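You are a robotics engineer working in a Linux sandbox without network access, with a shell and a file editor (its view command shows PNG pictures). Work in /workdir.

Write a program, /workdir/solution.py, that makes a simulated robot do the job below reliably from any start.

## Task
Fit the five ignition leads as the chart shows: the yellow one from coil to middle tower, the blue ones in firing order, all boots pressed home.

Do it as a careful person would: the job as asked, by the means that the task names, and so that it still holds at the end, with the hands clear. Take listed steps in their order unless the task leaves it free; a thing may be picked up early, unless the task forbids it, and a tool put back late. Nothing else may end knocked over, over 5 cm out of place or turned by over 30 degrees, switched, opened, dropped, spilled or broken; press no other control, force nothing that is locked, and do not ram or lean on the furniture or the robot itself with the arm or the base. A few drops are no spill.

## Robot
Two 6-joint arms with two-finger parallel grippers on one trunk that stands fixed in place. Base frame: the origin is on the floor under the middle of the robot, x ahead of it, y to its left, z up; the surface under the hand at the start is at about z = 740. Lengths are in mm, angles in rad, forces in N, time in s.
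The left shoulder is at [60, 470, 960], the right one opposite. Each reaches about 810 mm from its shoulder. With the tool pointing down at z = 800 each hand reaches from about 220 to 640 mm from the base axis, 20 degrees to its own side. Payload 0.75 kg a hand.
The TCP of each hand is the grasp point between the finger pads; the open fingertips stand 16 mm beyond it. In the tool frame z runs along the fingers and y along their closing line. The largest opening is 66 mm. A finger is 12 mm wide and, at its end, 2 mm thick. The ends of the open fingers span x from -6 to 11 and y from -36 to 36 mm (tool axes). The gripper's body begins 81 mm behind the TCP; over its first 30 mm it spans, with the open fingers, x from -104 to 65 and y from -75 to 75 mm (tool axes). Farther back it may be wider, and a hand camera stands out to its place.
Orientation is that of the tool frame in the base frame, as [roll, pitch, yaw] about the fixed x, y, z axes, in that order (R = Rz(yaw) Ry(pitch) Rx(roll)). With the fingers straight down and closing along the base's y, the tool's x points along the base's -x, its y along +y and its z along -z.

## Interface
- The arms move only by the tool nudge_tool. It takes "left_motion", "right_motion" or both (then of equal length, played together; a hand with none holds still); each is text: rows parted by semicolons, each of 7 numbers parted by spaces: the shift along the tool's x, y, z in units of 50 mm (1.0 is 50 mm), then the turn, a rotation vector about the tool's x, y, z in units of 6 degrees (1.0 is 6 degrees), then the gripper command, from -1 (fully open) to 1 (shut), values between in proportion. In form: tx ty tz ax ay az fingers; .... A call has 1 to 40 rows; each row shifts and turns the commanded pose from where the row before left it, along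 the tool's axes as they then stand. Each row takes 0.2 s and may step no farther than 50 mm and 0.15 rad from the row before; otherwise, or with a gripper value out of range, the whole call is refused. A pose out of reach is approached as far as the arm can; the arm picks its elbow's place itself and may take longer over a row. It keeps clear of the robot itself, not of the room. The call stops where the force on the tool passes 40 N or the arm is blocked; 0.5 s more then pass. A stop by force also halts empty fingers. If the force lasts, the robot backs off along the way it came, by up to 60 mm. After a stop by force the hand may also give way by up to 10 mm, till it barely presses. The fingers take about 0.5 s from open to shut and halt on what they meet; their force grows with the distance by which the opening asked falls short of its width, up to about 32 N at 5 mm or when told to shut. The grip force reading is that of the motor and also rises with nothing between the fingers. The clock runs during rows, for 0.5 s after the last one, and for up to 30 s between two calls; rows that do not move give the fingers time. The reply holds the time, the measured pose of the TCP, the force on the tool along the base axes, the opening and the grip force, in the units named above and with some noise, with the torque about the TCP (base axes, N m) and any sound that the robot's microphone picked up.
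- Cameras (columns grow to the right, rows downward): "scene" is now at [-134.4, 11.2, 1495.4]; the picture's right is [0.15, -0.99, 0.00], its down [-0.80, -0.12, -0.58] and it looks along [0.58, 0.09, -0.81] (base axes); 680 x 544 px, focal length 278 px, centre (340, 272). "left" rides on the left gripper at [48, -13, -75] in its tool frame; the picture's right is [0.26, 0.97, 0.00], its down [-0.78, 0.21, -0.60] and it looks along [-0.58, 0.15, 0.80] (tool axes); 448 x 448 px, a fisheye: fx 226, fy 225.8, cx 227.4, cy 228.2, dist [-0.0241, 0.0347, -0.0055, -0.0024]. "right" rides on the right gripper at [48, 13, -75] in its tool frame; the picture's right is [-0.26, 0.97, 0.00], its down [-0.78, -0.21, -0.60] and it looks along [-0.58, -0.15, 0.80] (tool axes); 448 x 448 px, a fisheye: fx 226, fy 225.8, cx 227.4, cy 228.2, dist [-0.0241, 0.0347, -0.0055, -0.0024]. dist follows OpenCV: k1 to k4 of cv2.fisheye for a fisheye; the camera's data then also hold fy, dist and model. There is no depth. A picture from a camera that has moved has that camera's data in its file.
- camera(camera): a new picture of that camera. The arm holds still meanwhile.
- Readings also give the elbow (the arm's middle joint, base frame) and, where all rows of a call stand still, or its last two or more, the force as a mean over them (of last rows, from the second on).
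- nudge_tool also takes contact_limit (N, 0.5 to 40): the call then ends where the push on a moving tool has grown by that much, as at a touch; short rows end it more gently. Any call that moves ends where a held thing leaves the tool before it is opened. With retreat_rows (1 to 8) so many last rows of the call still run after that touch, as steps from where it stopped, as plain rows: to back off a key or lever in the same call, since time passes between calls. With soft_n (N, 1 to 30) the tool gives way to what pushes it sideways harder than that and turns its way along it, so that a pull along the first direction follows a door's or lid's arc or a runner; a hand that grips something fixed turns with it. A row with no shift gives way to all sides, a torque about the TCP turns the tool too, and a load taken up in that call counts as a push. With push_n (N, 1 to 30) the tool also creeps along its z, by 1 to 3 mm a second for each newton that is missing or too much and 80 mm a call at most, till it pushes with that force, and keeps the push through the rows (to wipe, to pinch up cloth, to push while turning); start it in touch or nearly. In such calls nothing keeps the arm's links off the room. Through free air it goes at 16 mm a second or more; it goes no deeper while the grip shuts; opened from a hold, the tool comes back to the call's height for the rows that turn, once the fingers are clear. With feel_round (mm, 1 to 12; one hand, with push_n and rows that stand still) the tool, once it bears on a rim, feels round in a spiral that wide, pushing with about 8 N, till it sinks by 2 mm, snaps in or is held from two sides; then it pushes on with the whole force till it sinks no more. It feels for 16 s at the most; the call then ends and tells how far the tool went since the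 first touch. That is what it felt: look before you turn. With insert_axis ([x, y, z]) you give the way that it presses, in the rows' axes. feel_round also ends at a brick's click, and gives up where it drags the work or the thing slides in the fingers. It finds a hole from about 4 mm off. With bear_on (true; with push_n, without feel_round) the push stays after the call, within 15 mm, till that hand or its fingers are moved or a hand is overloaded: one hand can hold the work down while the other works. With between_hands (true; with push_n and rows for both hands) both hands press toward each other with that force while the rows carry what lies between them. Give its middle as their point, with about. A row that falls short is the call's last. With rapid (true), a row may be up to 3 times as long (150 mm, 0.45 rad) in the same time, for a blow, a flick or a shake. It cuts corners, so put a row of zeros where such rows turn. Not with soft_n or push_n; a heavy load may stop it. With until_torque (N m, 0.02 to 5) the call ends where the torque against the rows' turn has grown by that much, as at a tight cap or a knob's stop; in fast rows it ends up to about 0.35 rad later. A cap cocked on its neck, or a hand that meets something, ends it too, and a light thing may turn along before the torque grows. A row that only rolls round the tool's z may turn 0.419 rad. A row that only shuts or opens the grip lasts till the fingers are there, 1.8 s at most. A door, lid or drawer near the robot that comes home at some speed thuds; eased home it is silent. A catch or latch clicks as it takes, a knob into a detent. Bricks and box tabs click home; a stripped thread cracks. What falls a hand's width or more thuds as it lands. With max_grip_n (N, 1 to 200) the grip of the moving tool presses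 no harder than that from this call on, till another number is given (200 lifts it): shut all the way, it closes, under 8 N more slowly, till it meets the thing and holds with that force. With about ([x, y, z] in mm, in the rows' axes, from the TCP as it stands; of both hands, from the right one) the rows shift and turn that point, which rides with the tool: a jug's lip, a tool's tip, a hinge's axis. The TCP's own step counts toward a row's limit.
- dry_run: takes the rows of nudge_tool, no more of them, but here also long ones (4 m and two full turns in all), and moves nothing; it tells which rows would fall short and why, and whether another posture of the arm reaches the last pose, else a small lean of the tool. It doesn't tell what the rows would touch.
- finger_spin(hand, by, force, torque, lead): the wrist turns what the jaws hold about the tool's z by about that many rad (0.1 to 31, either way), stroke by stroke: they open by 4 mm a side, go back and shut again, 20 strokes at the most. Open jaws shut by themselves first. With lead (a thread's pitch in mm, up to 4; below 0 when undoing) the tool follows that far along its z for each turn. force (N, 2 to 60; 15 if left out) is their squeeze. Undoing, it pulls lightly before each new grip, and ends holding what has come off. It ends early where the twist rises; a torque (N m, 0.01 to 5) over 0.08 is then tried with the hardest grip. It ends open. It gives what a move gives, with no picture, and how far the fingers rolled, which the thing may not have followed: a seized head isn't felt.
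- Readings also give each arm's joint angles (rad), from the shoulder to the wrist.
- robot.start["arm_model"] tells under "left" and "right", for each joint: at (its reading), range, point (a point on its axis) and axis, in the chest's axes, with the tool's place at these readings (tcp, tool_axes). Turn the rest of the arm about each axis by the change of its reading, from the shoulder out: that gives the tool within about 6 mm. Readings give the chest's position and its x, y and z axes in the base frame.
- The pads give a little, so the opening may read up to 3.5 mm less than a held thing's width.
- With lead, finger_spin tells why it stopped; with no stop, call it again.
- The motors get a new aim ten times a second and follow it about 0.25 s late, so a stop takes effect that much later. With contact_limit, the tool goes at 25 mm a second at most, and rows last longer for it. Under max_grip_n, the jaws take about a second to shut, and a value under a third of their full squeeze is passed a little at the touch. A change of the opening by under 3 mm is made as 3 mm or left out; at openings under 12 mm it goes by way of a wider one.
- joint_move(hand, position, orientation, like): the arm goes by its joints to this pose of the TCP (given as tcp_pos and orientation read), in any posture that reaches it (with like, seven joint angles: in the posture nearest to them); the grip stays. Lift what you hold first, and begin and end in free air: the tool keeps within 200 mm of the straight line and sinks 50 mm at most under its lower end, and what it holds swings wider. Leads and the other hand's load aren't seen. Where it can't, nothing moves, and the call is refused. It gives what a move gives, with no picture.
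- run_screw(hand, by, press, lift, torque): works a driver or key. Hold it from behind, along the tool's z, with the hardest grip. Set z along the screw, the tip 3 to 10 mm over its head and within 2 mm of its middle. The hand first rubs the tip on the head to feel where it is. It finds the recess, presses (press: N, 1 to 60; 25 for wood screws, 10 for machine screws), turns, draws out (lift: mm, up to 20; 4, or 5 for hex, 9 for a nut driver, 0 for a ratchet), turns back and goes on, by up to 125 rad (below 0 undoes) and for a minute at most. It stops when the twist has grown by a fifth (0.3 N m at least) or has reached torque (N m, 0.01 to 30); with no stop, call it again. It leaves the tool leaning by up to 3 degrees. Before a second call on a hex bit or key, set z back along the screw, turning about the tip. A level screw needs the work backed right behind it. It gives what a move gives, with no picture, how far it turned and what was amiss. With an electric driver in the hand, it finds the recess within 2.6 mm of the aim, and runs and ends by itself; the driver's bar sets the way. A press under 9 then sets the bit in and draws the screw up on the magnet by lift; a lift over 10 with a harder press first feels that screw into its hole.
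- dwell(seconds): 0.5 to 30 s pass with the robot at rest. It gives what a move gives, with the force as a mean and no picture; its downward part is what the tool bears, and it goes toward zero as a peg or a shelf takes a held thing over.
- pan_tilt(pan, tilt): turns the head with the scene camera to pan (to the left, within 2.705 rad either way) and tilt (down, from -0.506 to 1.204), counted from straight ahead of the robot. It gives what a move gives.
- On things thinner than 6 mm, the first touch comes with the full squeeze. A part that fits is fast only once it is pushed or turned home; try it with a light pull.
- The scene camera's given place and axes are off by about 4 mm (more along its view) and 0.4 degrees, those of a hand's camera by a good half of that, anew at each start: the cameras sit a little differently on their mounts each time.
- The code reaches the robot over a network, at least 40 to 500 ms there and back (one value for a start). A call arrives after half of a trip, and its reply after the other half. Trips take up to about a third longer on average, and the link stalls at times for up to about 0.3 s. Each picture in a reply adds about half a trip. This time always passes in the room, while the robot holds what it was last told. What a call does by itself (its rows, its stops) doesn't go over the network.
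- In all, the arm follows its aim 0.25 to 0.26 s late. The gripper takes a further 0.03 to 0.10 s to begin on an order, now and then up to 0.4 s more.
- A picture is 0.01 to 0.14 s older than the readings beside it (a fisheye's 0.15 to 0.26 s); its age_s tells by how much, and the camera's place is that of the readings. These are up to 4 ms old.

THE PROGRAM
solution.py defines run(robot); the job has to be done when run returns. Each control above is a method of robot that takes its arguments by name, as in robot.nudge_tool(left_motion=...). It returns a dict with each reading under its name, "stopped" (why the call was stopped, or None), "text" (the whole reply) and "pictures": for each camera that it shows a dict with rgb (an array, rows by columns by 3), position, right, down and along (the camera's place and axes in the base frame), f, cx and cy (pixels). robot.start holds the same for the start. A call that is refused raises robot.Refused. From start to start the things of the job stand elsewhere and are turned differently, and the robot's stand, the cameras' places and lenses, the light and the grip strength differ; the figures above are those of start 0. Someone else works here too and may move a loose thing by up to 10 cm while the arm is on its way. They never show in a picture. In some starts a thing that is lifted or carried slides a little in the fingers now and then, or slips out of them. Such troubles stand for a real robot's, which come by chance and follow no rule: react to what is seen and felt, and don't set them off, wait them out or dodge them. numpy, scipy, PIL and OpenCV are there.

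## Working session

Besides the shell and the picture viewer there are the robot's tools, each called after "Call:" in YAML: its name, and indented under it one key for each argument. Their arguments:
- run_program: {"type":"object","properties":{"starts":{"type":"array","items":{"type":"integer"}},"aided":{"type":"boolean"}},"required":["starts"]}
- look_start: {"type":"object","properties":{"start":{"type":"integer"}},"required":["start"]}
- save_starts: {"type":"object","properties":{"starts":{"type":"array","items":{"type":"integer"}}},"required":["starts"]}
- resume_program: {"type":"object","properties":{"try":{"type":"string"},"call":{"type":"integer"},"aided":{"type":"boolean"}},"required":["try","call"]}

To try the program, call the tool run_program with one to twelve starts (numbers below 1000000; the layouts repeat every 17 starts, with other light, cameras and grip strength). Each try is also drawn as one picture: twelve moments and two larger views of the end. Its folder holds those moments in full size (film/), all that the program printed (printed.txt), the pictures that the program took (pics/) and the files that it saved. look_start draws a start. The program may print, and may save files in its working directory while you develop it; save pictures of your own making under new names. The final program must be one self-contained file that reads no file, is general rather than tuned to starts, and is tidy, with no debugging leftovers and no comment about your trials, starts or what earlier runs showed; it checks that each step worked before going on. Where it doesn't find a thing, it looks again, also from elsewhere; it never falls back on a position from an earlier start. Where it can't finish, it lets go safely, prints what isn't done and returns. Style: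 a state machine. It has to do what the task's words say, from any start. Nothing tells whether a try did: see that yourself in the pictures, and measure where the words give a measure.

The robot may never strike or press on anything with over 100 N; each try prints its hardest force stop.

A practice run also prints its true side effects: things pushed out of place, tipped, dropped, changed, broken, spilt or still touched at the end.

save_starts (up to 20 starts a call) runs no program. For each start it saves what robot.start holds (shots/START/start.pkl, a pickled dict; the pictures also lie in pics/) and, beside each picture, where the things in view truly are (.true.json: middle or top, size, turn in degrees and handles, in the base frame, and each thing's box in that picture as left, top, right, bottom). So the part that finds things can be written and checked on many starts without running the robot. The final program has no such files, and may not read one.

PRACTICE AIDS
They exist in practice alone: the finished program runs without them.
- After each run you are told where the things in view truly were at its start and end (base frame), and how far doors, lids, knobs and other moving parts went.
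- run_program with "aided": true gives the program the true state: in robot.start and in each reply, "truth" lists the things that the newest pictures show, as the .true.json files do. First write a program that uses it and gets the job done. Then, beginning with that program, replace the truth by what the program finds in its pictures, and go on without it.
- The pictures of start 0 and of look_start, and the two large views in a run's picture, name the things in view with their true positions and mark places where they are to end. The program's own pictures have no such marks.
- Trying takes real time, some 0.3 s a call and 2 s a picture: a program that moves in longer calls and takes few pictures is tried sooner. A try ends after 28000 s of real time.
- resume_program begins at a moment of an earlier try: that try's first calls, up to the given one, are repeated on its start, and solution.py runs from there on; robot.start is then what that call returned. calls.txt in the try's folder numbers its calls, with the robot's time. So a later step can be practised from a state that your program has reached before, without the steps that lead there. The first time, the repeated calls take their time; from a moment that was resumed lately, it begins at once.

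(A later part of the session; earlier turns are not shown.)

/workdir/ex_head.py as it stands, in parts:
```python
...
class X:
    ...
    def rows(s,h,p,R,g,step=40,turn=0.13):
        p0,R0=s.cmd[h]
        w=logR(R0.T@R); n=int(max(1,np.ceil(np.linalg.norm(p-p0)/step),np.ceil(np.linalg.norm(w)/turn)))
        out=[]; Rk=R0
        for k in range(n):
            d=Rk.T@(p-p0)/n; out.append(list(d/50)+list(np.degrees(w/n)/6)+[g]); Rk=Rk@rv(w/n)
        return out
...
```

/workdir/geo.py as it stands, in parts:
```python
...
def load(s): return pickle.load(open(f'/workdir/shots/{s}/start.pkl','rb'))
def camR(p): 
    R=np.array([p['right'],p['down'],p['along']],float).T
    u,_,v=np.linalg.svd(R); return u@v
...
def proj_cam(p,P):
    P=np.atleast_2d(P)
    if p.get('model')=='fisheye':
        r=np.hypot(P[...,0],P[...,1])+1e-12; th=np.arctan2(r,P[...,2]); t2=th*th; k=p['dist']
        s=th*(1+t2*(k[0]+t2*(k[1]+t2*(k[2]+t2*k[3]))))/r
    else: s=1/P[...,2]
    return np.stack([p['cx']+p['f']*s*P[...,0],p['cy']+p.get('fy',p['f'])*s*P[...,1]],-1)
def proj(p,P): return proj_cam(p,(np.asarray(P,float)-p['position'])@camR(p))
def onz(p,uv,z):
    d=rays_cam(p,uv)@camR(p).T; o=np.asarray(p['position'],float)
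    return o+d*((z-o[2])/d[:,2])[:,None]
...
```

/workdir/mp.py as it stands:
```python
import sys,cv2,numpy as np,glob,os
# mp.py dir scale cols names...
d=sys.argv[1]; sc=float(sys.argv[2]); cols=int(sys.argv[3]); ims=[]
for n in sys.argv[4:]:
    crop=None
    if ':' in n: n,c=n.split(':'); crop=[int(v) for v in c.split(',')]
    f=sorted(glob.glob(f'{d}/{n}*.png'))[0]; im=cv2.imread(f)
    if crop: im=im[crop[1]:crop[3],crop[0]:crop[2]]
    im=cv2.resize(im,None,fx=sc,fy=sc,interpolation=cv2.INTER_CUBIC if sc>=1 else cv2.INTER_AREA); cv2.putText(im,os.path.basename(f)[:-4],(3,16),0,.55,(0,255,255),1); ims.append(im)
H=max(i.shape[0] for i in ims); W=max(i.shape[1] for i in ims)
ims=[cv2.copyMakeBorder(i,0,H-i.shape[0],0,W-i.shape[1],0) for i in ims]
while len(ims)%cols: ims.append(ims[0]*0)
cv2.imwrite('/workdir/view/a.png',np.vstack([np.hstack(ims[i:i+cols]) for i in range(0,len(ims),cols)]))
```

View /workdir/view/a.png

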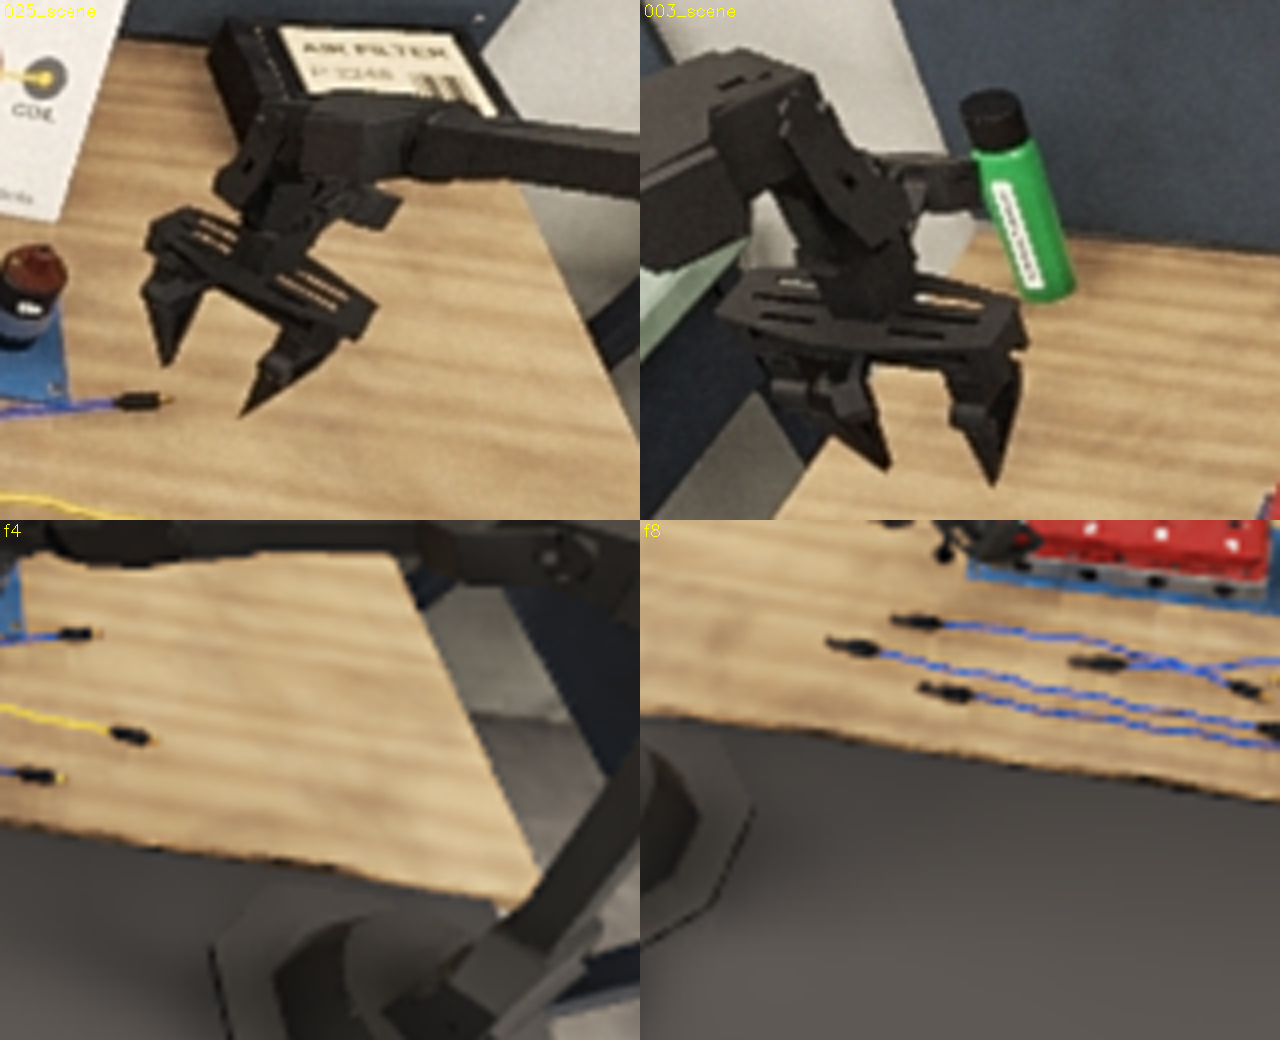

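```bash
cd /workdir; python3 mp.py runs/003_start0/pics 1.5 3 007 014 029 033 036 003_scene:270,190,480,290; python3 mp.py runs/003_start0/pics 6 1 003_scene:280,200,470,280 ; cp view/a.png view/b.png;  python3 mp.py runs/003_start0/pics 1.7 2 007 029 033 039
```

```text
(no output)
```

View /workdir/view/a.png

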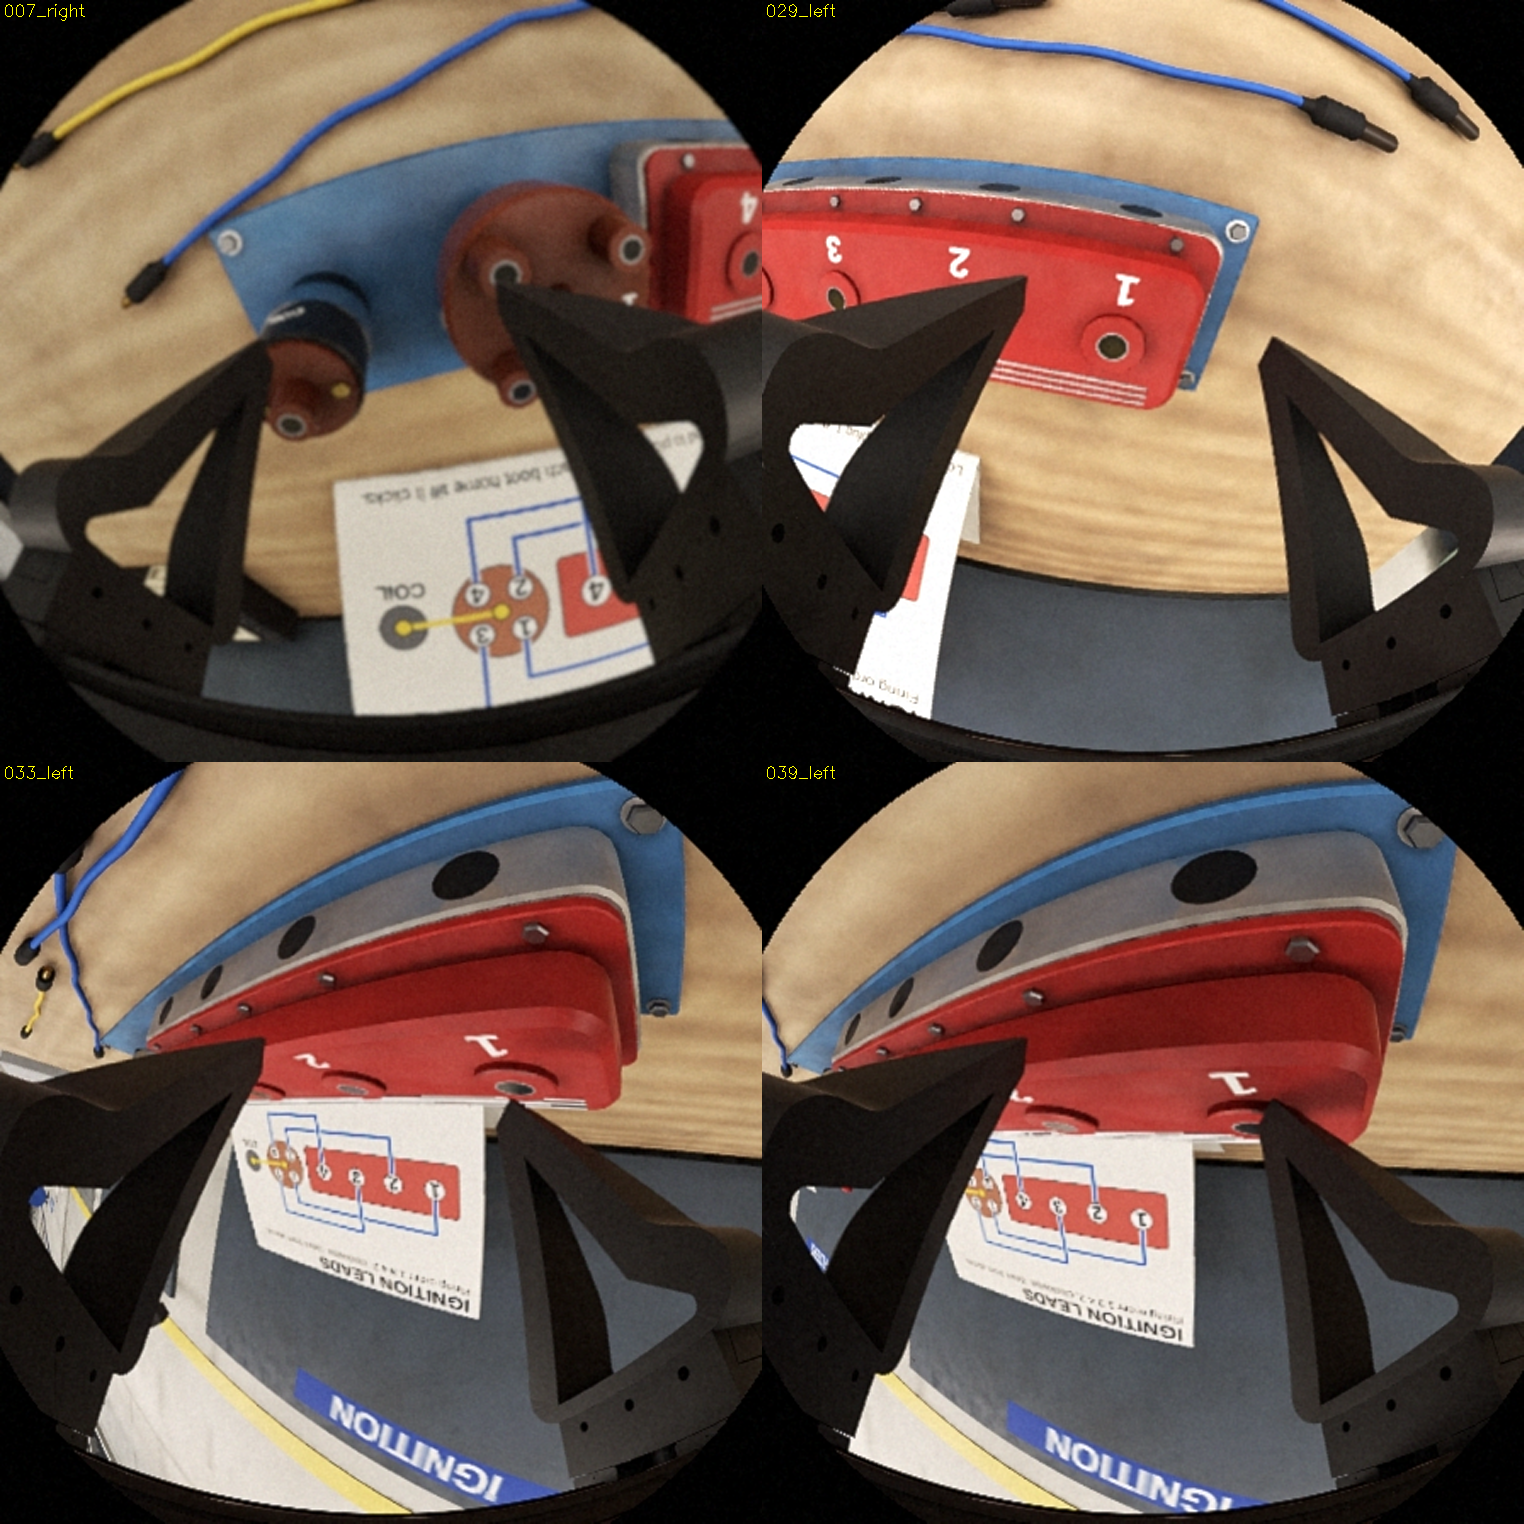

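View /workdir/view/b.png

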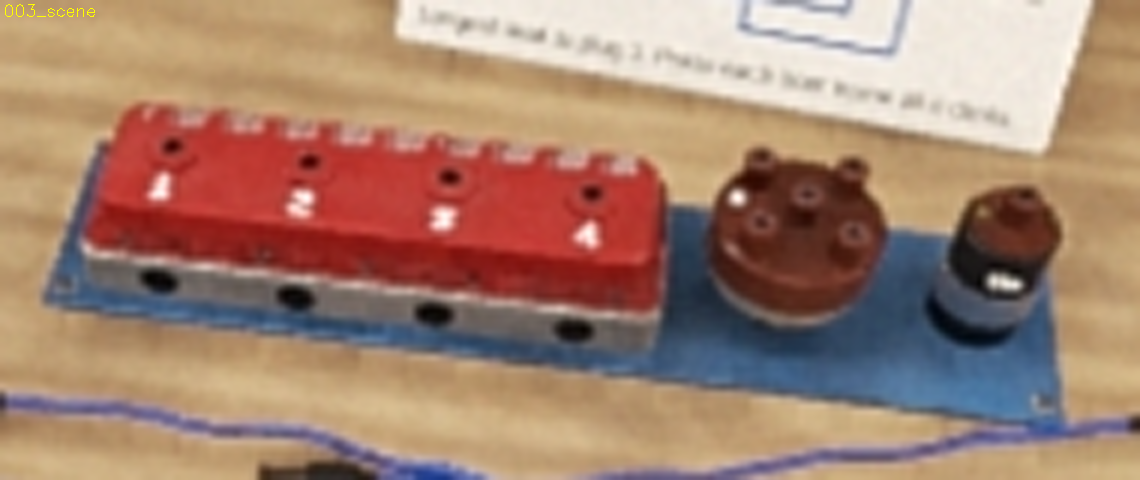

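```bash
cd /workdir; cat > ba0.py <<'E'
from geo import *
import json
from scipy.optimize import least_squares
np.set_printoptions(precision=1,suppress=True,linewidth=200)
obs={
'005_right':((0,0),dict(T2=(453,319),T4=(343,350),C=(412,379),T1=(472,406),T3=(376,429),P3=(720,281),NR=(176,301),b5=(553,213),b4=(670,195),b3=(735,190))),
'010_right':((762,0),dict(T2=(1186,304),T4=(1057,342),C=(1140,376),T1=(1213,407),T3=(1104,433),P4=(1383,291),P3=(1498,266),NR=(902,295),b5=(1309,185),b4=(1441,169),b3=(1510,166))),
'012_right':((0,762),dict(K=(62,1143),T4=(299,1054),T2=(425,1053),C=(341,1078),T1=(371,1099),b5=(534,958),b4=(608,989),b3=(641,1004))),
'031_left':((762,762),dict(P4=(820,1029),P2=(1178,1090),P1=(1351,1133),b5=(825,914),b4=(964,914),b3=(1106,931),b2=(1253,969),b1=(1398,1029),NL=(1415,1013))),
'007_right':((0,0),dict(T2=(632,248),T4=(506,273),T3=(519,391),K=(291,425),NR=(229,242),b5=(688,160),P4=(752,262))),
'029_left':((762,0),dict(P1=(1112,345),P3=(836,299),b4=(835,201),b3=(916,204),b2=(1018,214),b1=(1176,244),NL=(1238,231),FL=(1186,378))),
'033_left':((0,762),dict(P1=(513,1088),P2=(351,1088),b1=(535,932),b2=(327,980),b3=(245,1010),b4=(196,1030),NL=(645,815),FL=(658,1007))),
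'003_scene':(None,dict(P1=(172,146),P2=(309,161),P3=(449,177),P4=(591,193),T1=(762,157),T3=(852,167),C=(806,192),T2=(762,219),T4=(853,231),K=(1024,196),NL=(65,284),NR=(1043,402)))}
cams=[];O=[]
names=sorted({k for o in obs.values() for k in o[1]})
for i,(n,(off,o)) in enumerate(obs.items()):
    p=json.load(open(f'runs/003_start0/pics/{n}.json')); p['position']=np.array(p['position']); cams.append(p)
    for k,uv in o.items():
        uv=(np.array(uv)+.5)/6-.5+(280,200) if off is None else (np.array(uv)-off+.5)/1.7-.5
        O.append((i,names.index(k),uv))
X0=np.zeros((len(names),3))
for j in range(len(names)):
    X0[j]=np.mean([onz(cams[i],uv,790)[0] for i,jj,uv in O if jj==j and i not in (2,6)],0)
def res(v):
    X=v[:X0.size].reshape(-1,3); C=v[X0.size:].reshape(-1,6); r=[]
    for i,j,uv in O:
        R=Rot.from_rotvec(np.radians(C[i,3:])).as_matrix()@camR(cams[i])
        r+=list((proj_cam(cams[i],(X[j]-cams[i]['position']-C[i,:3])@R)[0]-uv)/.5)
    r+=list((C[:-1]/[8,8,8,3,3,3]).ravel())+list(C[-1]/[3,3,3,.3,.3,.3])
    r+=[(X[names.index(k),2]-751)/2 for k in ('NL','NR','FL')]
    return np.array(r)
s=least_squares(res,np.r_[X0.ravel(),np.zeros(6*len(cams))],loss='soft_l1')
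X=s.x[:X0.size].reshape(-1,3)
for n,x in zip(names,X): print(n,x,x-X[names.index('C')])
for n,c in zip(obs,s.x[X0.size:].reshape(-1,6)): print(n,c)
print(np.std(s.fun[:2*len(O)])*.5)
E
python3 ba0.py
```

```text
C [ 526.4 -130.4  835.5] [0. 0. 0.]
FL [579.1 281.2 751.2] [ 52.7 411.5 -84.3]
K [ 531.6 -241.7  847.9] [   5.2 -111.4   12.4]
NL [468.7 281.4 750.6] [-57.7 411.7 -84.9]
NR [ 470.1 -277.9  750.6] [ -56.3 -147.6  -84.9]
P1 [524.6 222.6 819.1] [ -1.8 352.9 -16.4]
P2 [525.3 143.  818.6] [ -1.1 273.3 -16.9]
P3 [525.5  64.  819.3] [ -1.  194.4 -16.2]
P4 [525.3 -15.3 818.9] [ -1.1 115.  -16.6]
T1 [ 550.2 -105.7  836.8] [23.8 24.6  1.3]
T2 [ 501.1 -105.6  836.9] [-25.3  24.8   1.4]
T3 [ 551.7 -155.7  834.6] [ 25.3 -25.4  -0.9]
T4 [ 501.  -154.9  837.2] [-25.4 -24.6   1.7]
b1 [477.7 242.6 789. ] [-48.7 372.9 -46.5]
b2 [477.7 162.8 790.6] [-48.8 293.2 -44.9]
b3 [478.  103.6 791.4] [-48.4 234.  -44.1]
b4 [478.1  44.3 791.3] [-48.3 174.7 -44.2]
b5 [478.5 -35.3 789.5] [-47.9  95.  -46. ]
005_right [ 1.9  3.   4.4  1.4 -0.2 -2. ]
010_right [ 1.4  3.6  4.7  1.4 -0.3 -2.1]
012_right [-2.1 -1.1  3.7  1.8 -0.7 -2.5]
031_left [-1.2 -1.4 -3.4  0.5 -1.7 -0.9]
007_right [ 2.6  3.4  3.4  1.4 -0.4 -2.1]
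029_left [ 1.9 -2.  -0.4  0.7 -0.4 -1. ]
033_left [-0.9 -3.   1.4  1.5  0.4 -0.6]
003_scene [-0.5 -0.3 -0.4 -0.1  0.1  0.1]
0.1991638678338081
```

```bash
cd /workdir; python3 - <<'E'
import pickle
log=pickle.load(open('runs/003_start0/log.pkl','rb'))
seen=set()
for tag,r in log:
    for k in r:
        if k not in seen: seen.add(k); print(tag,k,':',str(r[k])[:200] if k not in('pictures','truth','text','reading','arm_model') else '')
for i,(tag,r) in enumerate(log):
    if tag=='go' and 13<r['t']<16: print([l for l in r['text'].split('\n') if not any(l.startswith(h+'_') for h in('left','right'))])
E
```

```text
start stopped : None
start text : 
start t : 0.0
start left_tcp_pos : [268.4, 111.4, 1078.0]
start left_orientation : [3.129, -0.005, 3.142]
start left_contact_force : [0.1, -0.1, 0.8]
start left_wrist_torque : [0.02, 0.03, 0.02]
start left_gripper_width : 66.1
start left_finger_force : 0.1
start left_joint angles : [1.045, 0.206, 0.0, 1.244, 0.0, 1.705, 1.044]
start left_elbow : [120.0, 366.9, 1242.1]
start right_tcp_pos : [313.2, -165.9, 1064.3]
start right_orientation : [-3.131, -0.009, 3.141]
start right_contact_force : [-0.4, 1.1, -1.5]
start right_wrist_torque : [0.02, -0.06, 0.01]
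start right_gripper_width : 66.1
start right_finger_force : 0.1
start right_joint angles : [0.876, 0.133, 0.0, 1.389, 0.0, 1.634, 0.874]
start right_elbow : [123.0, -393.9, 1249.0]
start chest position : [0.0, 0.0, 959.8]
start chest axes : [[1.0, 0.0, 0.0], [0.0, 1.0, 0.0], [0.0, 0.0, 1.0]]
start head pan, tilt : [0.154, 0.949]
start truth : 
start pictures : 
start arm_model : 
go left joints allow a turn about the tool's z of : [3.316, -2.618]
go right joints allow a turn about the tool's z of : [2.618, -3.316]
pic taken : 
pic reading : 
go right hand out of reach, approached as far as the arm can : row 9 (row 9: the arm can't take that pose from this posture; short by 3.0 mm and 0.105 rad)
go left hand out of reach, approached as far as the arm can : row 2 (row 2: joint 4, 6 at its end (1 is at the shoulder); short by 8.0 mm and 0.052 rad)
go stops so far : 1, the hardest at 76 N
go stopped in row 3 (left hand) : the force on the tool passed its limit at 76 N (the readings are from after the stop); the commanded pose is now the measured one
['t: 13.2', "right hand out of reach, approached as far as the arm can: row 9 (row 9: the arm can't take that pose from this posture; short by 3.0 mm and 0.105 rad)", "right joints allow a turn about the tool's z of: [4.189, -2.269]", 'chest position: [0.0, 0.0, 959.8]', 'chest axes: [[1.0, 0.0, 0.0], [0.0, 1.0, 0.0], [0.0, 0.0, 1.0]]', 'head pan, tilt: [0.154, 0.949]']
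['t: 14.5', "right hand out of reach, approached as far as the arm can: row 1 (row 1: the arm can't take that pose from this posture; short by 25.0 mm and 0.052 rad)", "right joints allow a turn about the tool's z of: [4.363, -1.92]", 'chest position: [0.0, 0.0, 959.8]', 'chest axes: [[1.0, 0.0, 0.0], [0.0, 1.0, 0.0], [0.0, 0.0, 1.0]]', 'head pan, tilt: [0.154, 0.949]']
['t: 15.7', "right hand out of reach, approached as far as the arm can: row 1 (row 1: the arm can't take that pose from this posture; short by 9.0 mm and 0.087 rad)", "right joints allow a turn about the tool's z of: [4.363, -2.269]", 'chest position: [0.0, 0.0, 959.8]', 'chest axes: [[1.0, 0.0, 0.0], [0.0, 1.0, 0.0], [0.0, 0.0, 1.0]]', 'head pan, tilt: [0.154, 0.949]']
```

```bash
cd /workdir; cat > ak.py <<'E'
import numpy as np
from scipy.spatial.transform import Rotation as Rot
def rv(v): return Rot.from_rotvec(v).as_matrix()
def rpy(o): return Rot.from_euler('xyz',o).as_matrix()
def torpy(R): return Rot.from_matrix(R).as_euler('xyz')
def logR(R): return Rot.from_matrix(R).as_rotvec()
def unit(v): v=np.asarray(v,float); return v/np.linalg.norm(v)
def frame(z,x):
    z=unit(z); x=np.asarray(x,float); x=unit(x-z*(x@z)); return np.array([x,np.cross(z,x),z]).T
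def Rz(a): c,s=np.cos(a),np.sin(a); return np.array([[c,-s,0],[s,c,0],[0,0,1.]])
def Ry(a): c,s=np.cos(a),np.sin(a); return np.array([[c,0,s],[0,1.,0],[-s,0,c]])
J6=[0,1,3,4,5,6]
class Chain:
    def __init__(s,m,chest):
        pt=np.array(m['point']); s.S=pt[1]+chest; s.sg=np.sign(m['axis'][0][2])
        u=pt[3]-pt[1]; s.L1=np.linalg.norm(u); s.L2=np.linalg.norm(pt[5]-pt[3]); s.L3=np.linalg.norm(np.array(m['tcp'])-pt[5])
        s.bend=np.arccos(u[2]/s.L1)*np.sign(u[:2]@(pt[5]-pt[1])[:2])-m['at'][1]; s.rng=np.array(m['range'])[J6]
    def fk(s,q):
        B=Rz(s.sg*q[0]); F=B@Ry(q[1]+q[2])
        W=s.S+s.L1*(B@Ry(q[1]+s.bend))[:,2]+s.L2*F[:,2]
        R=F@Rz(s.sg*q[3])@Ry(q[4])@Rz(s.sg*q[5])
        return W+s.L3*R[:,2],R
    def ik(s,p,R,flip=False):
        w=p-s.L3*R[:,2]-s.S; d=np.linalg.norm(w); c=(d*d-s.L1**2-s.L2**2)/(2*s.L1*s.L2)
        if abs(c)>1: return None
        e=np.arccos(c); up=np.arctan2(np.hypot(w[0],w[1]),w[2])-np.arctan2(s.L2*np.sin(e),s.L1+s.L2*c)
        az=np.arctan2(w[1],w[0]); M=(Rz(az)@Ry(up+e)).T@R; k=-1 if flip else 1
        return np.array([s.sg*az,up-s.bend,e+s.bend,s.sg*np.arctan2(k*M[1,2],k*M[0,2]),k*np.arccos(np.clip(M[2,2],-1,1)),s.sg*np.arctan2(k*M[2,1],-k*M[2,0])])
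    def margin(s,q): return np.minimum(q-s.rng[:,0],s.rng[:,1]-q).min()
def grasp_R(d,a):
    d=unit(d); return frame(np.sin(a)*d+np.cos(a)*np.array([0,0,-1.]),d)
def insert_R(az,a): return frame([np.cos(a)*np.cos(az),np.cos(a)*np.sin(az),-np.sin(a)],[0,0,-1])
E
python3 - <<'E'
from ak import *
from geo import load
np.set_printoptions(precision=2,suppress=True,linewidth=200)
st=load(0); C={h:Chain(st['arm_model'][h],np.array(st['chest position'])) for h in('left','right')}
for h,c in C.items():
    q=np.array(st[h+'_joint angles'])[J6]; p,R=c.fk(q); print(c.L1,c.L2,c.L3,c.bend,p,st[h+'_tcp_pos'],torpy(R),c.ik(p,R))
c=C['left']
for a in (30,):
  for dy in (1,-1):
    print('left arm, tip dir',dy,'tilt',a)
    for x in (250,300,350,400,450,500):
        row=''
        for y in range(500,-351,-50):
            q=c.ik(np.array([x,y,757.]),grasp_R([0,dy,0],np.radians(a)))
            row+=' ---' if q is None else (' %3d'%np.degrees(q[4]) if c.margin(q)>0.08 and q[2]>0.5 else ' lim')
        print(x,row)
    print('   ',''.join('%4d'%y for y in range(500,-351,-50)))
for y in (320,220,60,-20,-130,-230):
    for az in (-70,-20,0,20):
        q=c.ik(np.array([525,y,850.]),insert_R(np.radians(az),np.radians(32))); print(y,az,None if q is None else np.degrees(q).round(),end=' | ')
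    print()
E
```

```text
305.8912388415203 299.95686356541336 199.71684956457733 0.19596123472206872 [ 268.17  111.26 1077.76] [268.4, 111.4, 1078.0] [ 3.13 -0.01  3.14] [ 1.04  0.21  1.24 -0.    1.71  1.04]
305.8353315102753 299.99228323408585 199.72007911073942 0.19598502938781745 [ 313.25 -166.13 1064.17] [313.2, -165.9, 1064.3] [-3.13 -0.01 -3.14] [ 0.88  0.13  1.39 -0.    1.63  0.87]
left arm, tip dir 1 tilt 30
250   34  38  43  48  54  60  66  73  81  91 lim --- --- --- --- --- --- ---
300   37  41  46  51  56  62  69  76  84  95 --- --- --- --- --- --- --- ---
350   41  45  49  54  59  65  72  79  88 lim --- --- --- --- --- --- --- ---
400   45  49  53  58  63  69  76  84  95 --- --- --- --- --- --- --- --- ---
450   49  53  57  62  68  74  81  90 --- --- --- --- --- --- --- --- --- ---
500   54  58  62  67  73  80  89 --- --- --- --- --- --- --- --- --- --- ---
     500 450 400 350 300 250 200 150 100  50   0 -50-100-150-200-250-300-350
left arm, tip dir -1 tilt 30
250   39  35  32  30  28  25  22  19  16  16  17  21  27  35 lim --- --- ---
300   42  38  35  32  29  26  24  22  20  20  22  26  32  41 --- --- --- ---
350   46  42  38  35  32  30  27  26  25  26  28  32  39 lim --- --- --- ---
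400   49  45  42  39  36  34  32  31  31  32  34  39  47 --- --- --- --- ---
450   54  50  46  43  41  39  37  37  37  39  42  48 --- --- --- --- --- ---
500   59  55  51  49  46  44  43  43  44  47  52 --- --- --- --- --- --- ---
     500 450 400 350 300 250 200 150 100  50   0 -50-100-150-200-250-300-350
320 -70 [  -1.   32.  107.   80.   55. -130.] | 320 -20 [  17.   22.  128.  174.   28. -177.] | 320 0 [  27.   23.  125. -134.   32.  153.] | 320 20 [ 34.  28. 116. -97.  44. 136.] | 
220 -70 [  13.   33.  104.   88.   46. -127.] | 220 -20 [  32.   27.  118. -154.   24.  163.] | 220 0 [  40.   30.  112. -108.   35.  136.] | 220 20 [ 45.  36. 100. -81.  51. 125.] | 
60 -70 [  32.   42.   87.   90.   32. -113.] | 60 -20 [  49.   40.   91. -101.   25.  119.] | 60 0 [ 54.  46.  78. -77.  45. 108.] | 60 20 [ 57.  57.  57. -64.  67. 104.] | 
-20 -70 [ 39.  50.  71.  79.  26. -96.] | -20 -20 [ 55.  50.  69. -77.  30.  95.] | -20 0 [ 59.  60.  50. -64.  54.  92.] | -20 20 None | 
-130 -70 [ 47.  71.  27.  39.  32. -47.] | -130 -20 None | -130 0 None | -130 20 None | 
-230 -70 None | -230 -20 None | -230 0 None | -230 20 None | 
```

```bash
cd /workdir; cat ak.py > ex_head.py; cat >> ex_head.py <<'E'
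import pickle,time
np.set_printoptions(precision=1,suppress=True,linewidth=200)
H=('left','right')
class X:
    def __init__(s,robot,model=None):
        s.robot=robot; s.log=[]; s.last=robot.start
        st=robot.start if 'arm_model' in robot.start else pickle.load(open('/workdir/shots/0/start.pkl','rb'))
        s.C={h:Chain(st['arm_model'][h],np.array(st['chest position'])) for h in H}
        s.cmd={h:s.meas(h) for h in H}; s.g={'left':-1,'right':-1}
        s.log.append(('start',robot.start)); s.truth=robot.start.get('truth')
    def meas(s,h): return np.array(s.last[h+'_tcp_pos']),rpy(s.last[h+'_orientation'])
    def q(s,h): return np.array(s.last[h+'_joint angles'])[J6]
    def rec(s,tag,r,h):
        s.last=r; r['cmd']=dict(s.cmd); s.log.append((tag,r)); p,R=s.meas(h)
        print(tag,h[0],'t',r['t'],'p',p,'err',p-s.cmd[h][0],np.degrees(logR(R@s.cmd[h][1].T)),'F',r[h+'_contact_force'],'w',r[h+'_gripper_width'],r[h+'_finger_force'],'q',np.degrees(s.q(h)).round().astype(int))
        extra=[l for l in r['text'].split('\n') if not l.startswith(('left_','right_','chest','head','t:','stops so')) and 'joints allow' not in l]
        if extra: print('    ',extra)
        return r
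    def send(s,h,poses,still=0,**kw):
        p0,R0=s.cmd[h]; rows=[]
        for p,R in poses:
            rows.append(list(R0.T@(p-p0)/50)+list(np.degrees(logR(R0.T@R))/6)+[s.g[h]]); p0,R0=p,R
        rows+=[[0]*6+[s.g[h]]]*still
        r=s.robot.nudge_tool(**{h+'_motion':'; '.join(' '.join('%.5f'%v for v in r) for r in rows)},**kw)
        s.cmd[h]=(p0,R0); s.rec('go',r,h)
        if r['stopped'] or 'out of reach' in r['text']: s.cmd[h]=s.meas(h)
        if 'out of reach' in r['text']: s.save(); raise RuntimeError('short')
        return r
    def go(s,h,p=None,R=None,g=None,step=30,**kw):
        p0,R0=s.cmd[h]; p=p0 if p is None else np.array(p,float); R=R0 if R is None else R
        if g is not None: s.g[h]=g
        w=logR(R0.T@R); n=int(max(1,np.ceil(np.linalg.norm(p-p0)/step),np.ceil(np.linalg.norm(w)/.1)))
        return s.send(h,[(p0+(p-p0)*k/n,R0@rv(w*k/n)) for k in range(1,n+1)],**kw)
    def jgo(s,h,p,R,g=None,**kw):
        c=s.C[h]; p=np.array(p,float); q0=c.ik(*s.cmd[h]); q1=c.ik(p,R); p0=s.cmd[h][0]
        if g is not None: s.g[h]=g
        n=int(max(np.abs(q1-q0)[3:].max()/.1,np.linalg.norm(p-p0)/30,np.linalg.norm(logR(R.T@s.cmd[h][1]))/.08))+1
        poses=[(p0+(p-p0)*k/n,c.fk(q0+(q1-q0)*k/n)[1]) for k in range(1,n+1)]
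        for i in range(0,n,36): r=s.send(h,poses[i:i+36],**kw)
        return r
    def settle(s,h,p,R,n=3):
        for i in range(n):
            pm,Rm=s.meas(h); e=np.array(p)-pm
            if np.linalg.norm(e)<.8: break
            s.go(h,s.cmd[h][0]+e,R@Rm.T@s.cmd[h][1],still=1)
    def pic(s,c):
        r=dict(s.robot.camera(camera=c)); r['reading']=s.last; s.log.append(('pic',r)); s.truth=r.get('truth'); return r
    def things(s):
        t=s.truth; return t['things'] if isinstance(t,dict) else t
    def show(s):
        print('   truth',[(t['name'][:2],t['centre'],t.get('yaw'),t.get('tilt')) for t in s.things() if 'boot' in t['name']][-2:])
    def save(s): pickle.dump(s.log,open('log.pkl','wb'))
E
cat ex_head.py > solution.py; cat >> solution.py <<'E'
def run(robot):
    x=X(robot); go=x.go; pic=x.pic
    D=frame([0,0,-1],[-1,0,0]); a=np.radians(32)
    go('left',[300,380,1000],D)
    h='right'
    d=unit([-.12,-.99,0]); c=np.array([343,-387,748.5]); G=grasp_R(d,a)
    go(h,[340,-380,900],D)
    g=c-d*6   # point of the axis between the pads
    tcp=g-G[:,2]*11
    x.jgo(h,tcp+[0,0,60],G,g=-.1,still=1); pic(h)
    go(h,tcp+[0,0,15],G,still=1); x.settle(h,tcp+[0,0,15],G); pic(h)
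    go(h,x.cmd[h][0]+[0,0,-25],step=2,contact_limit=8); pic(h)
    go(h,g=1,still=3); pic(h); x.show()
    go(h,x.cmd[h][0]+[0,0,60],still=1); pic(h); pic('scene'); x.show()
    go(h,x.cmd[h][0]+[0,0,100],still=1); pic('scene'); x.show()
    I=insert_R(np.radians(-10),a)
    x.jgo(h,[440,-260,930],I,still=1); pic(h); pic('scene'); x.show()
    go(h,[520,-242,920],I,still=1); pic(h); pic('scene'); x.show()
    go(h,[520,-242,890],I,still=1); x.settle(h,[520,-242,890],I); pic(h); pic('scene'); x.show()
    x.save()
E
```

```text
(no output)
```

Call:
run_program:
  starts: [0]
  aided: true

```text
start 0: the program ran to its end; ended at 39 s after 30 calls; force stops 0; side effects: none; picture: runs/004_start0/film.png
truly, at the start (base frame, mm): blue plug lead middle [287.0, -14.0, 744.0]; plug boot middle [293.0, 267.0, 749.0], turned 179.0 degrees; tower boot middle [282.0, -288.0, 748.0], turned 179.0 degrees; blue plug lead middle [318.0, 146.0, 744.0]; plug boot middle [335.0, 387.0, 749.0], turned 176.0 degrees; tower boot middle [301.0, -87.0, 748.0], turned 176.0 degrees; blue plug lead middle [407.0, -122.0, 744.0]; plug boot middle [356.0, 113.0, 749.0], turned -174.0 degrees; tower boot middle [468.0, -348.0, 748.0], turned -166.0 degrees; blue plug lead middle [377.0, 132.0, 748.0]; plug boot middle [380.0, 327.0, 749.0], turned -178.0 degrees; tower boot middle [345.0, -53.0, 749.0], turned -7.0 degrees; yellow coil lead middle [357.0, -244.0, 745.0]; tower boot middle [365.0, -100.0, 748.0], turned 178.0 degrees; tower boot middle [343.0, -387.0, 748.0], turned 173.0 degrees
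truly, at the end (base frame, mm): blue plug lead middle [287.0, -14.0, 744.0]; plug boot middle [293.0, 267.0, 749.0], turned 179.0 degrees; tower boot middle [282.0, -288.0, 748.0], turned 179.0 degrees; blue plug lead middle [318.0, 146.0, 744.0]; plug boot middle [335.0, 387.0, 749.0], turned 176.0 degrees; tower boot middle [301.0, -87.0, 748.0], turned 176.0 degrees; blue plug lead middle [407.0, -122.0, 744.0]; plug boot middle [356.0, 113.0, 749.0], turned -174.0 degrees; tower boot middle [468.0, -348.0, 748.0], turned -166.0 degrees; blue plug lead middle [377.0, 132.0, 748.0]; plug boot middle [380.0, 327.0, 749.0], turned -178.0 degrees; tower boot middle [345.0, -53.0, 749.0], turned -7.0 degrees; yellow coil lead middle [351.0, -248.0, 745.0]; tower boot middle [365.0, -105.0, 748.0], turned 175.0 degrees; tower boot middle [337.0, -392.0, 748.0], turned 175.0 degrees; wiring chart middle [793.0, -97.0, 873.0], turned -96.0 degrees
F [-6.3, -4.4, 5.6] w 36.0 0.0 q [ 34  28 119 -28  58 -29]
go r t 14.1 p [ 346.5 -374.6  773.4] err [2.2 2.1 4.1] [ 0.9 -0.5 -0.2] F [0.1, -0.7, 4.4] w 36.0 0.2 q [ 34  28 119 -28  58 -29]
go r t 15.1 p [ 345.8 -374.6  772.6] err [3.6 2.7 3.9] [ 1.2 -0.8 -0.1] F [2.3, 0.2, 4.5] w 36.0 0.1 q [ 34  29 119 -28  58 -29]
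go r t 17.8 p [ 342.5 -376.4  759.1] err [ 0.3  0.9 15.4] [ 0.6 -0.  -0.2] F [0.3, 0.0, -3.3] w 36.0 0.1 q [ 34  31 119 -29  57 -28]
     ["stopped in row 8 (right hand): the force on the tool changed by as much as was asked; the commanded pose now lies on the row's line, as far along as the tool got"]
go r t 19.7 p [ 342.6 -376.2  759.4] err [0.1 0.2 0.3] [-0.1 -0.1  0.4] F [1.3, -0.2, 0.1] w 14.7 31.5 q [ 34  31 119 -29  57 -28]
   truth [('to', [365.0, -100.0, 748.0], 178.0, 90), ('to', [337.0, -386.0, 748.0], 171.0, 90)]
go r t 21.9 p [ 339.  -378.   814.1] err [-3.5 -1.6 -5. ] [-1.   1.1  0.1] F [3.2, 3.6, -0.7] w 0.0 25.3 q [ 34  23 119 -26  66 -33]
     ['stopped in row 3 (right hand): the held thing left the tool; the commanded pose is now the measured one']
   truth [('to', [365.0, -105.0, 748.0], 175.0, 90), ('to', [337.0, -392.0, 748.0], 175.0, 90)]
go r t 24.1 p [ 336.8 -380.   908. ] err [-2.2 -2.  -6.1] [-1.   1.1 -0.2] F [1.0, -0.6, -8.9] w 0.0 24.5 q [ 34  11 114 -24  82 -40]
   truth [('to', [365.0, -105.0, 748.0], 175.0, 90), ('to', [337.0, -392.0, 748.0], 175.0, 90)]
go r t 31.1 p [ 439.2 -259.7  923.5] err [-0.8  0.3 -6.5] [-1.2  0.7  0.1] F [7.0, 11.4, -6.0] w 0.0 25.2 q [ 48  10 125 -85  47 122]
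   truth [('to', [365.0, -105.0, 748.0], 175.0, 90), ('to', [337.0, -392.0, 748.0], 175.0, 90)]
go r t 33.1 p [ 517.  -243.2  920.6] err [-3.  -1.2  0.6] [-0.3  0.   0.2] F [-9.9, -7.5, 2.1] w 0.0 25.2 q [ 41  20 110 -85  42 116]
   truth [('to', [365.0, -105.0, 748.0], 175.0, 90), ('to', [337.0, -392.0, 748.0], 175.0, 90)]
go r t 34.8 p [ 520.  -240.2  895.2] err [0.  1.8 5.2] [ 0.  -0.3  0.2] F [-0.9, 1.9, 4.5] w 0.0 24.7 q [ 41  24 110 -90  42 123]
go r t 35.8 p [ 520.5 -241.2  890.4] err [0.5 2.6 5.6] [ 0.  -0.7  0.4] F [1.4, 1.9, 4.1] w 0.0 24.4 q [ 41  25 111 -91  41 124]
go r t 36.9 p [ 519.4 -242.8  888.1] err [-0.1  1.8  3.7] [ 0.3 -0.3  0.1] F [-1.7, 0.2, 4.0] w 0.0 24.8 q [ 41  25 111 -90  41 124]
go r t 38.1 p [ 519.7 -242.6  888.4] err [-0.4  1.2  2.1] [0.1 0.1 0. ] F [-0.8, -0.5, 3.2] w 0.0 24.6 q [ 41  25 111 -90  41 123]
   truth [('to', [365.0, -105.0, 748.0], 175.0, 90), ('to', [337.0, -392.0, 748.0], 175.0, 90)]
```

```bash
cd /workdir; ls runs/004_start0/pics | grep png | tr '\n' ' '; python3 mp.py runs/004_start0/pics 1.7 2 $(ls runs/004_start0/pics | grep right.png | sed -n 2,5p | cut -c1-5)
```

```text
000_left.png 000_right.png 000_scene.png 005_right.png 011_right.png 014_right.png 016_right.png 018_right.png 019_scene.png 021_scene.png 024_right.png 025_scene.png 027_right.png 028_scene.png 033_right.png 034_scene.png 
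```

View /workdir/view/a.png

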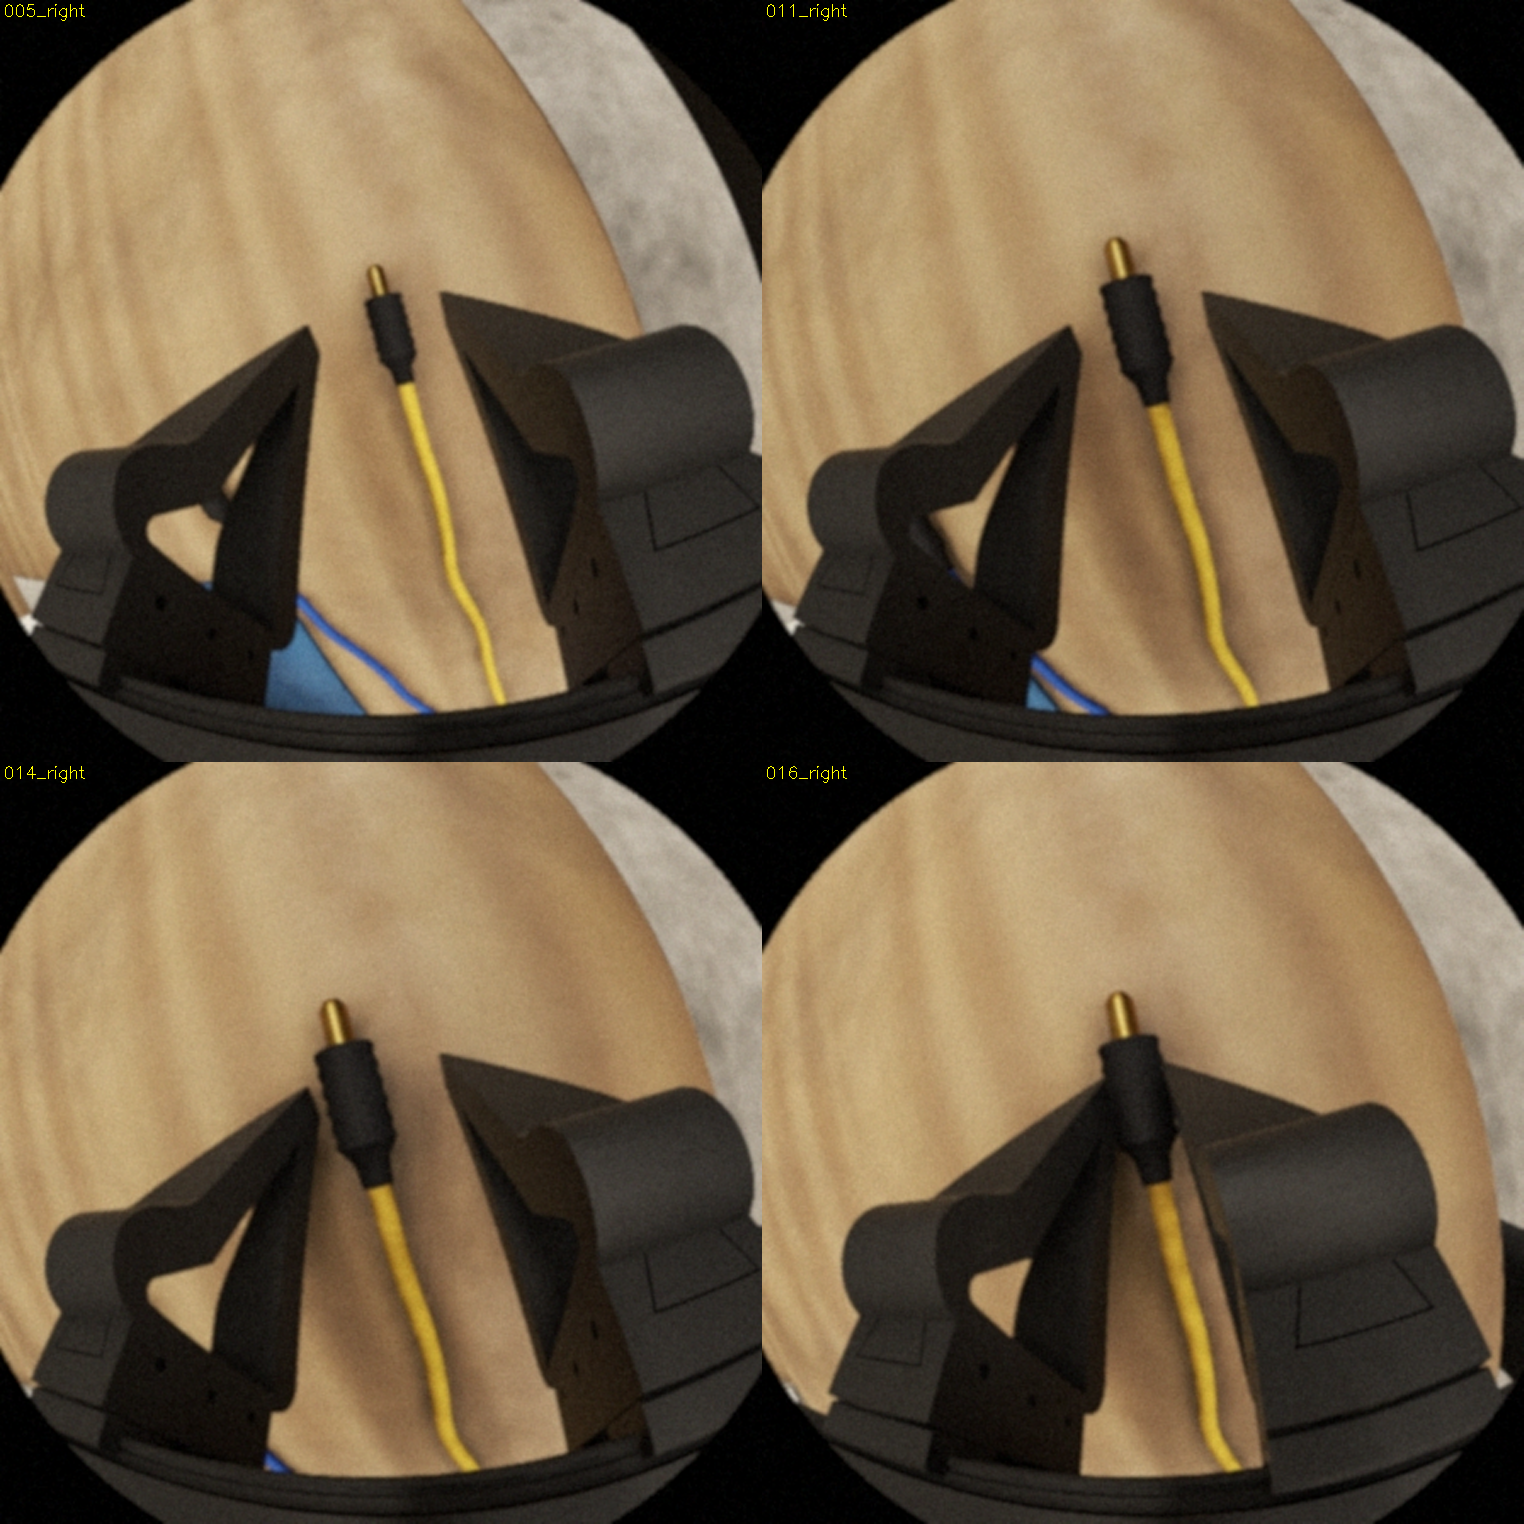

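```bash
cd /workdir; cat ex_head.py > solution.py; cat >> solution.py <<'E'
def run(robot):
    x=X(robot); go=x.go; pic=x.pic
    D=frame([0,0,-1],[-1,0,0]); a=np.radians(32)
    go('left',[300,380,1000],D)
    h='right'
    d=unit([-.12,-.99,0]); c=np.array([343,-387,748.5])+[4,0,0]; G=grasp_R(d,a)
    go(h,[340,-380,900],D)
    g=c-d*6   # point of the axis between the pads
    tcp=g-G[:,2]*11
    x.jgo(h,tcp+[0,0,60],G,g=-.1,still=1)
    go(h,tcp+[0,0,10],G,still=1); pic(h)
    r=x.send(h,[],still=8,push_n=6,insert_axis=list(G.T@[0,0,-1.])); print(r['text']); pic(h)
    go(h,g=1,still=3); pic(h); x.show()
    x.cmd[h]=x.meas(h)
    go(h,x.cmd[h][0]+[0,0,60],step=10,still=1); pic(h); pic('scene'); x.show()
    go(h,x.cmd[h][0]+[0,0,100],still=1); pic('scene'); x.show()
    I=insert_R(np.radians(-10),a)
    x.jgo(h,[440,-260,930],I,still=1); pic(h); pic('scene'); x.show()
    go(h,[520,-242,920],I,still=1); pic(h); pic('scene'); x.show()
    go(h,[520,-242,895],I,still=1); pic(h); pic('scene'); x.show()
    x.save()
E
cat > lr.sh <<'E'
#!/bin/bash
ls -d /workdir/runs/* | tail -1
E
chmod +x lr.sh
```

```text
(no output)
```

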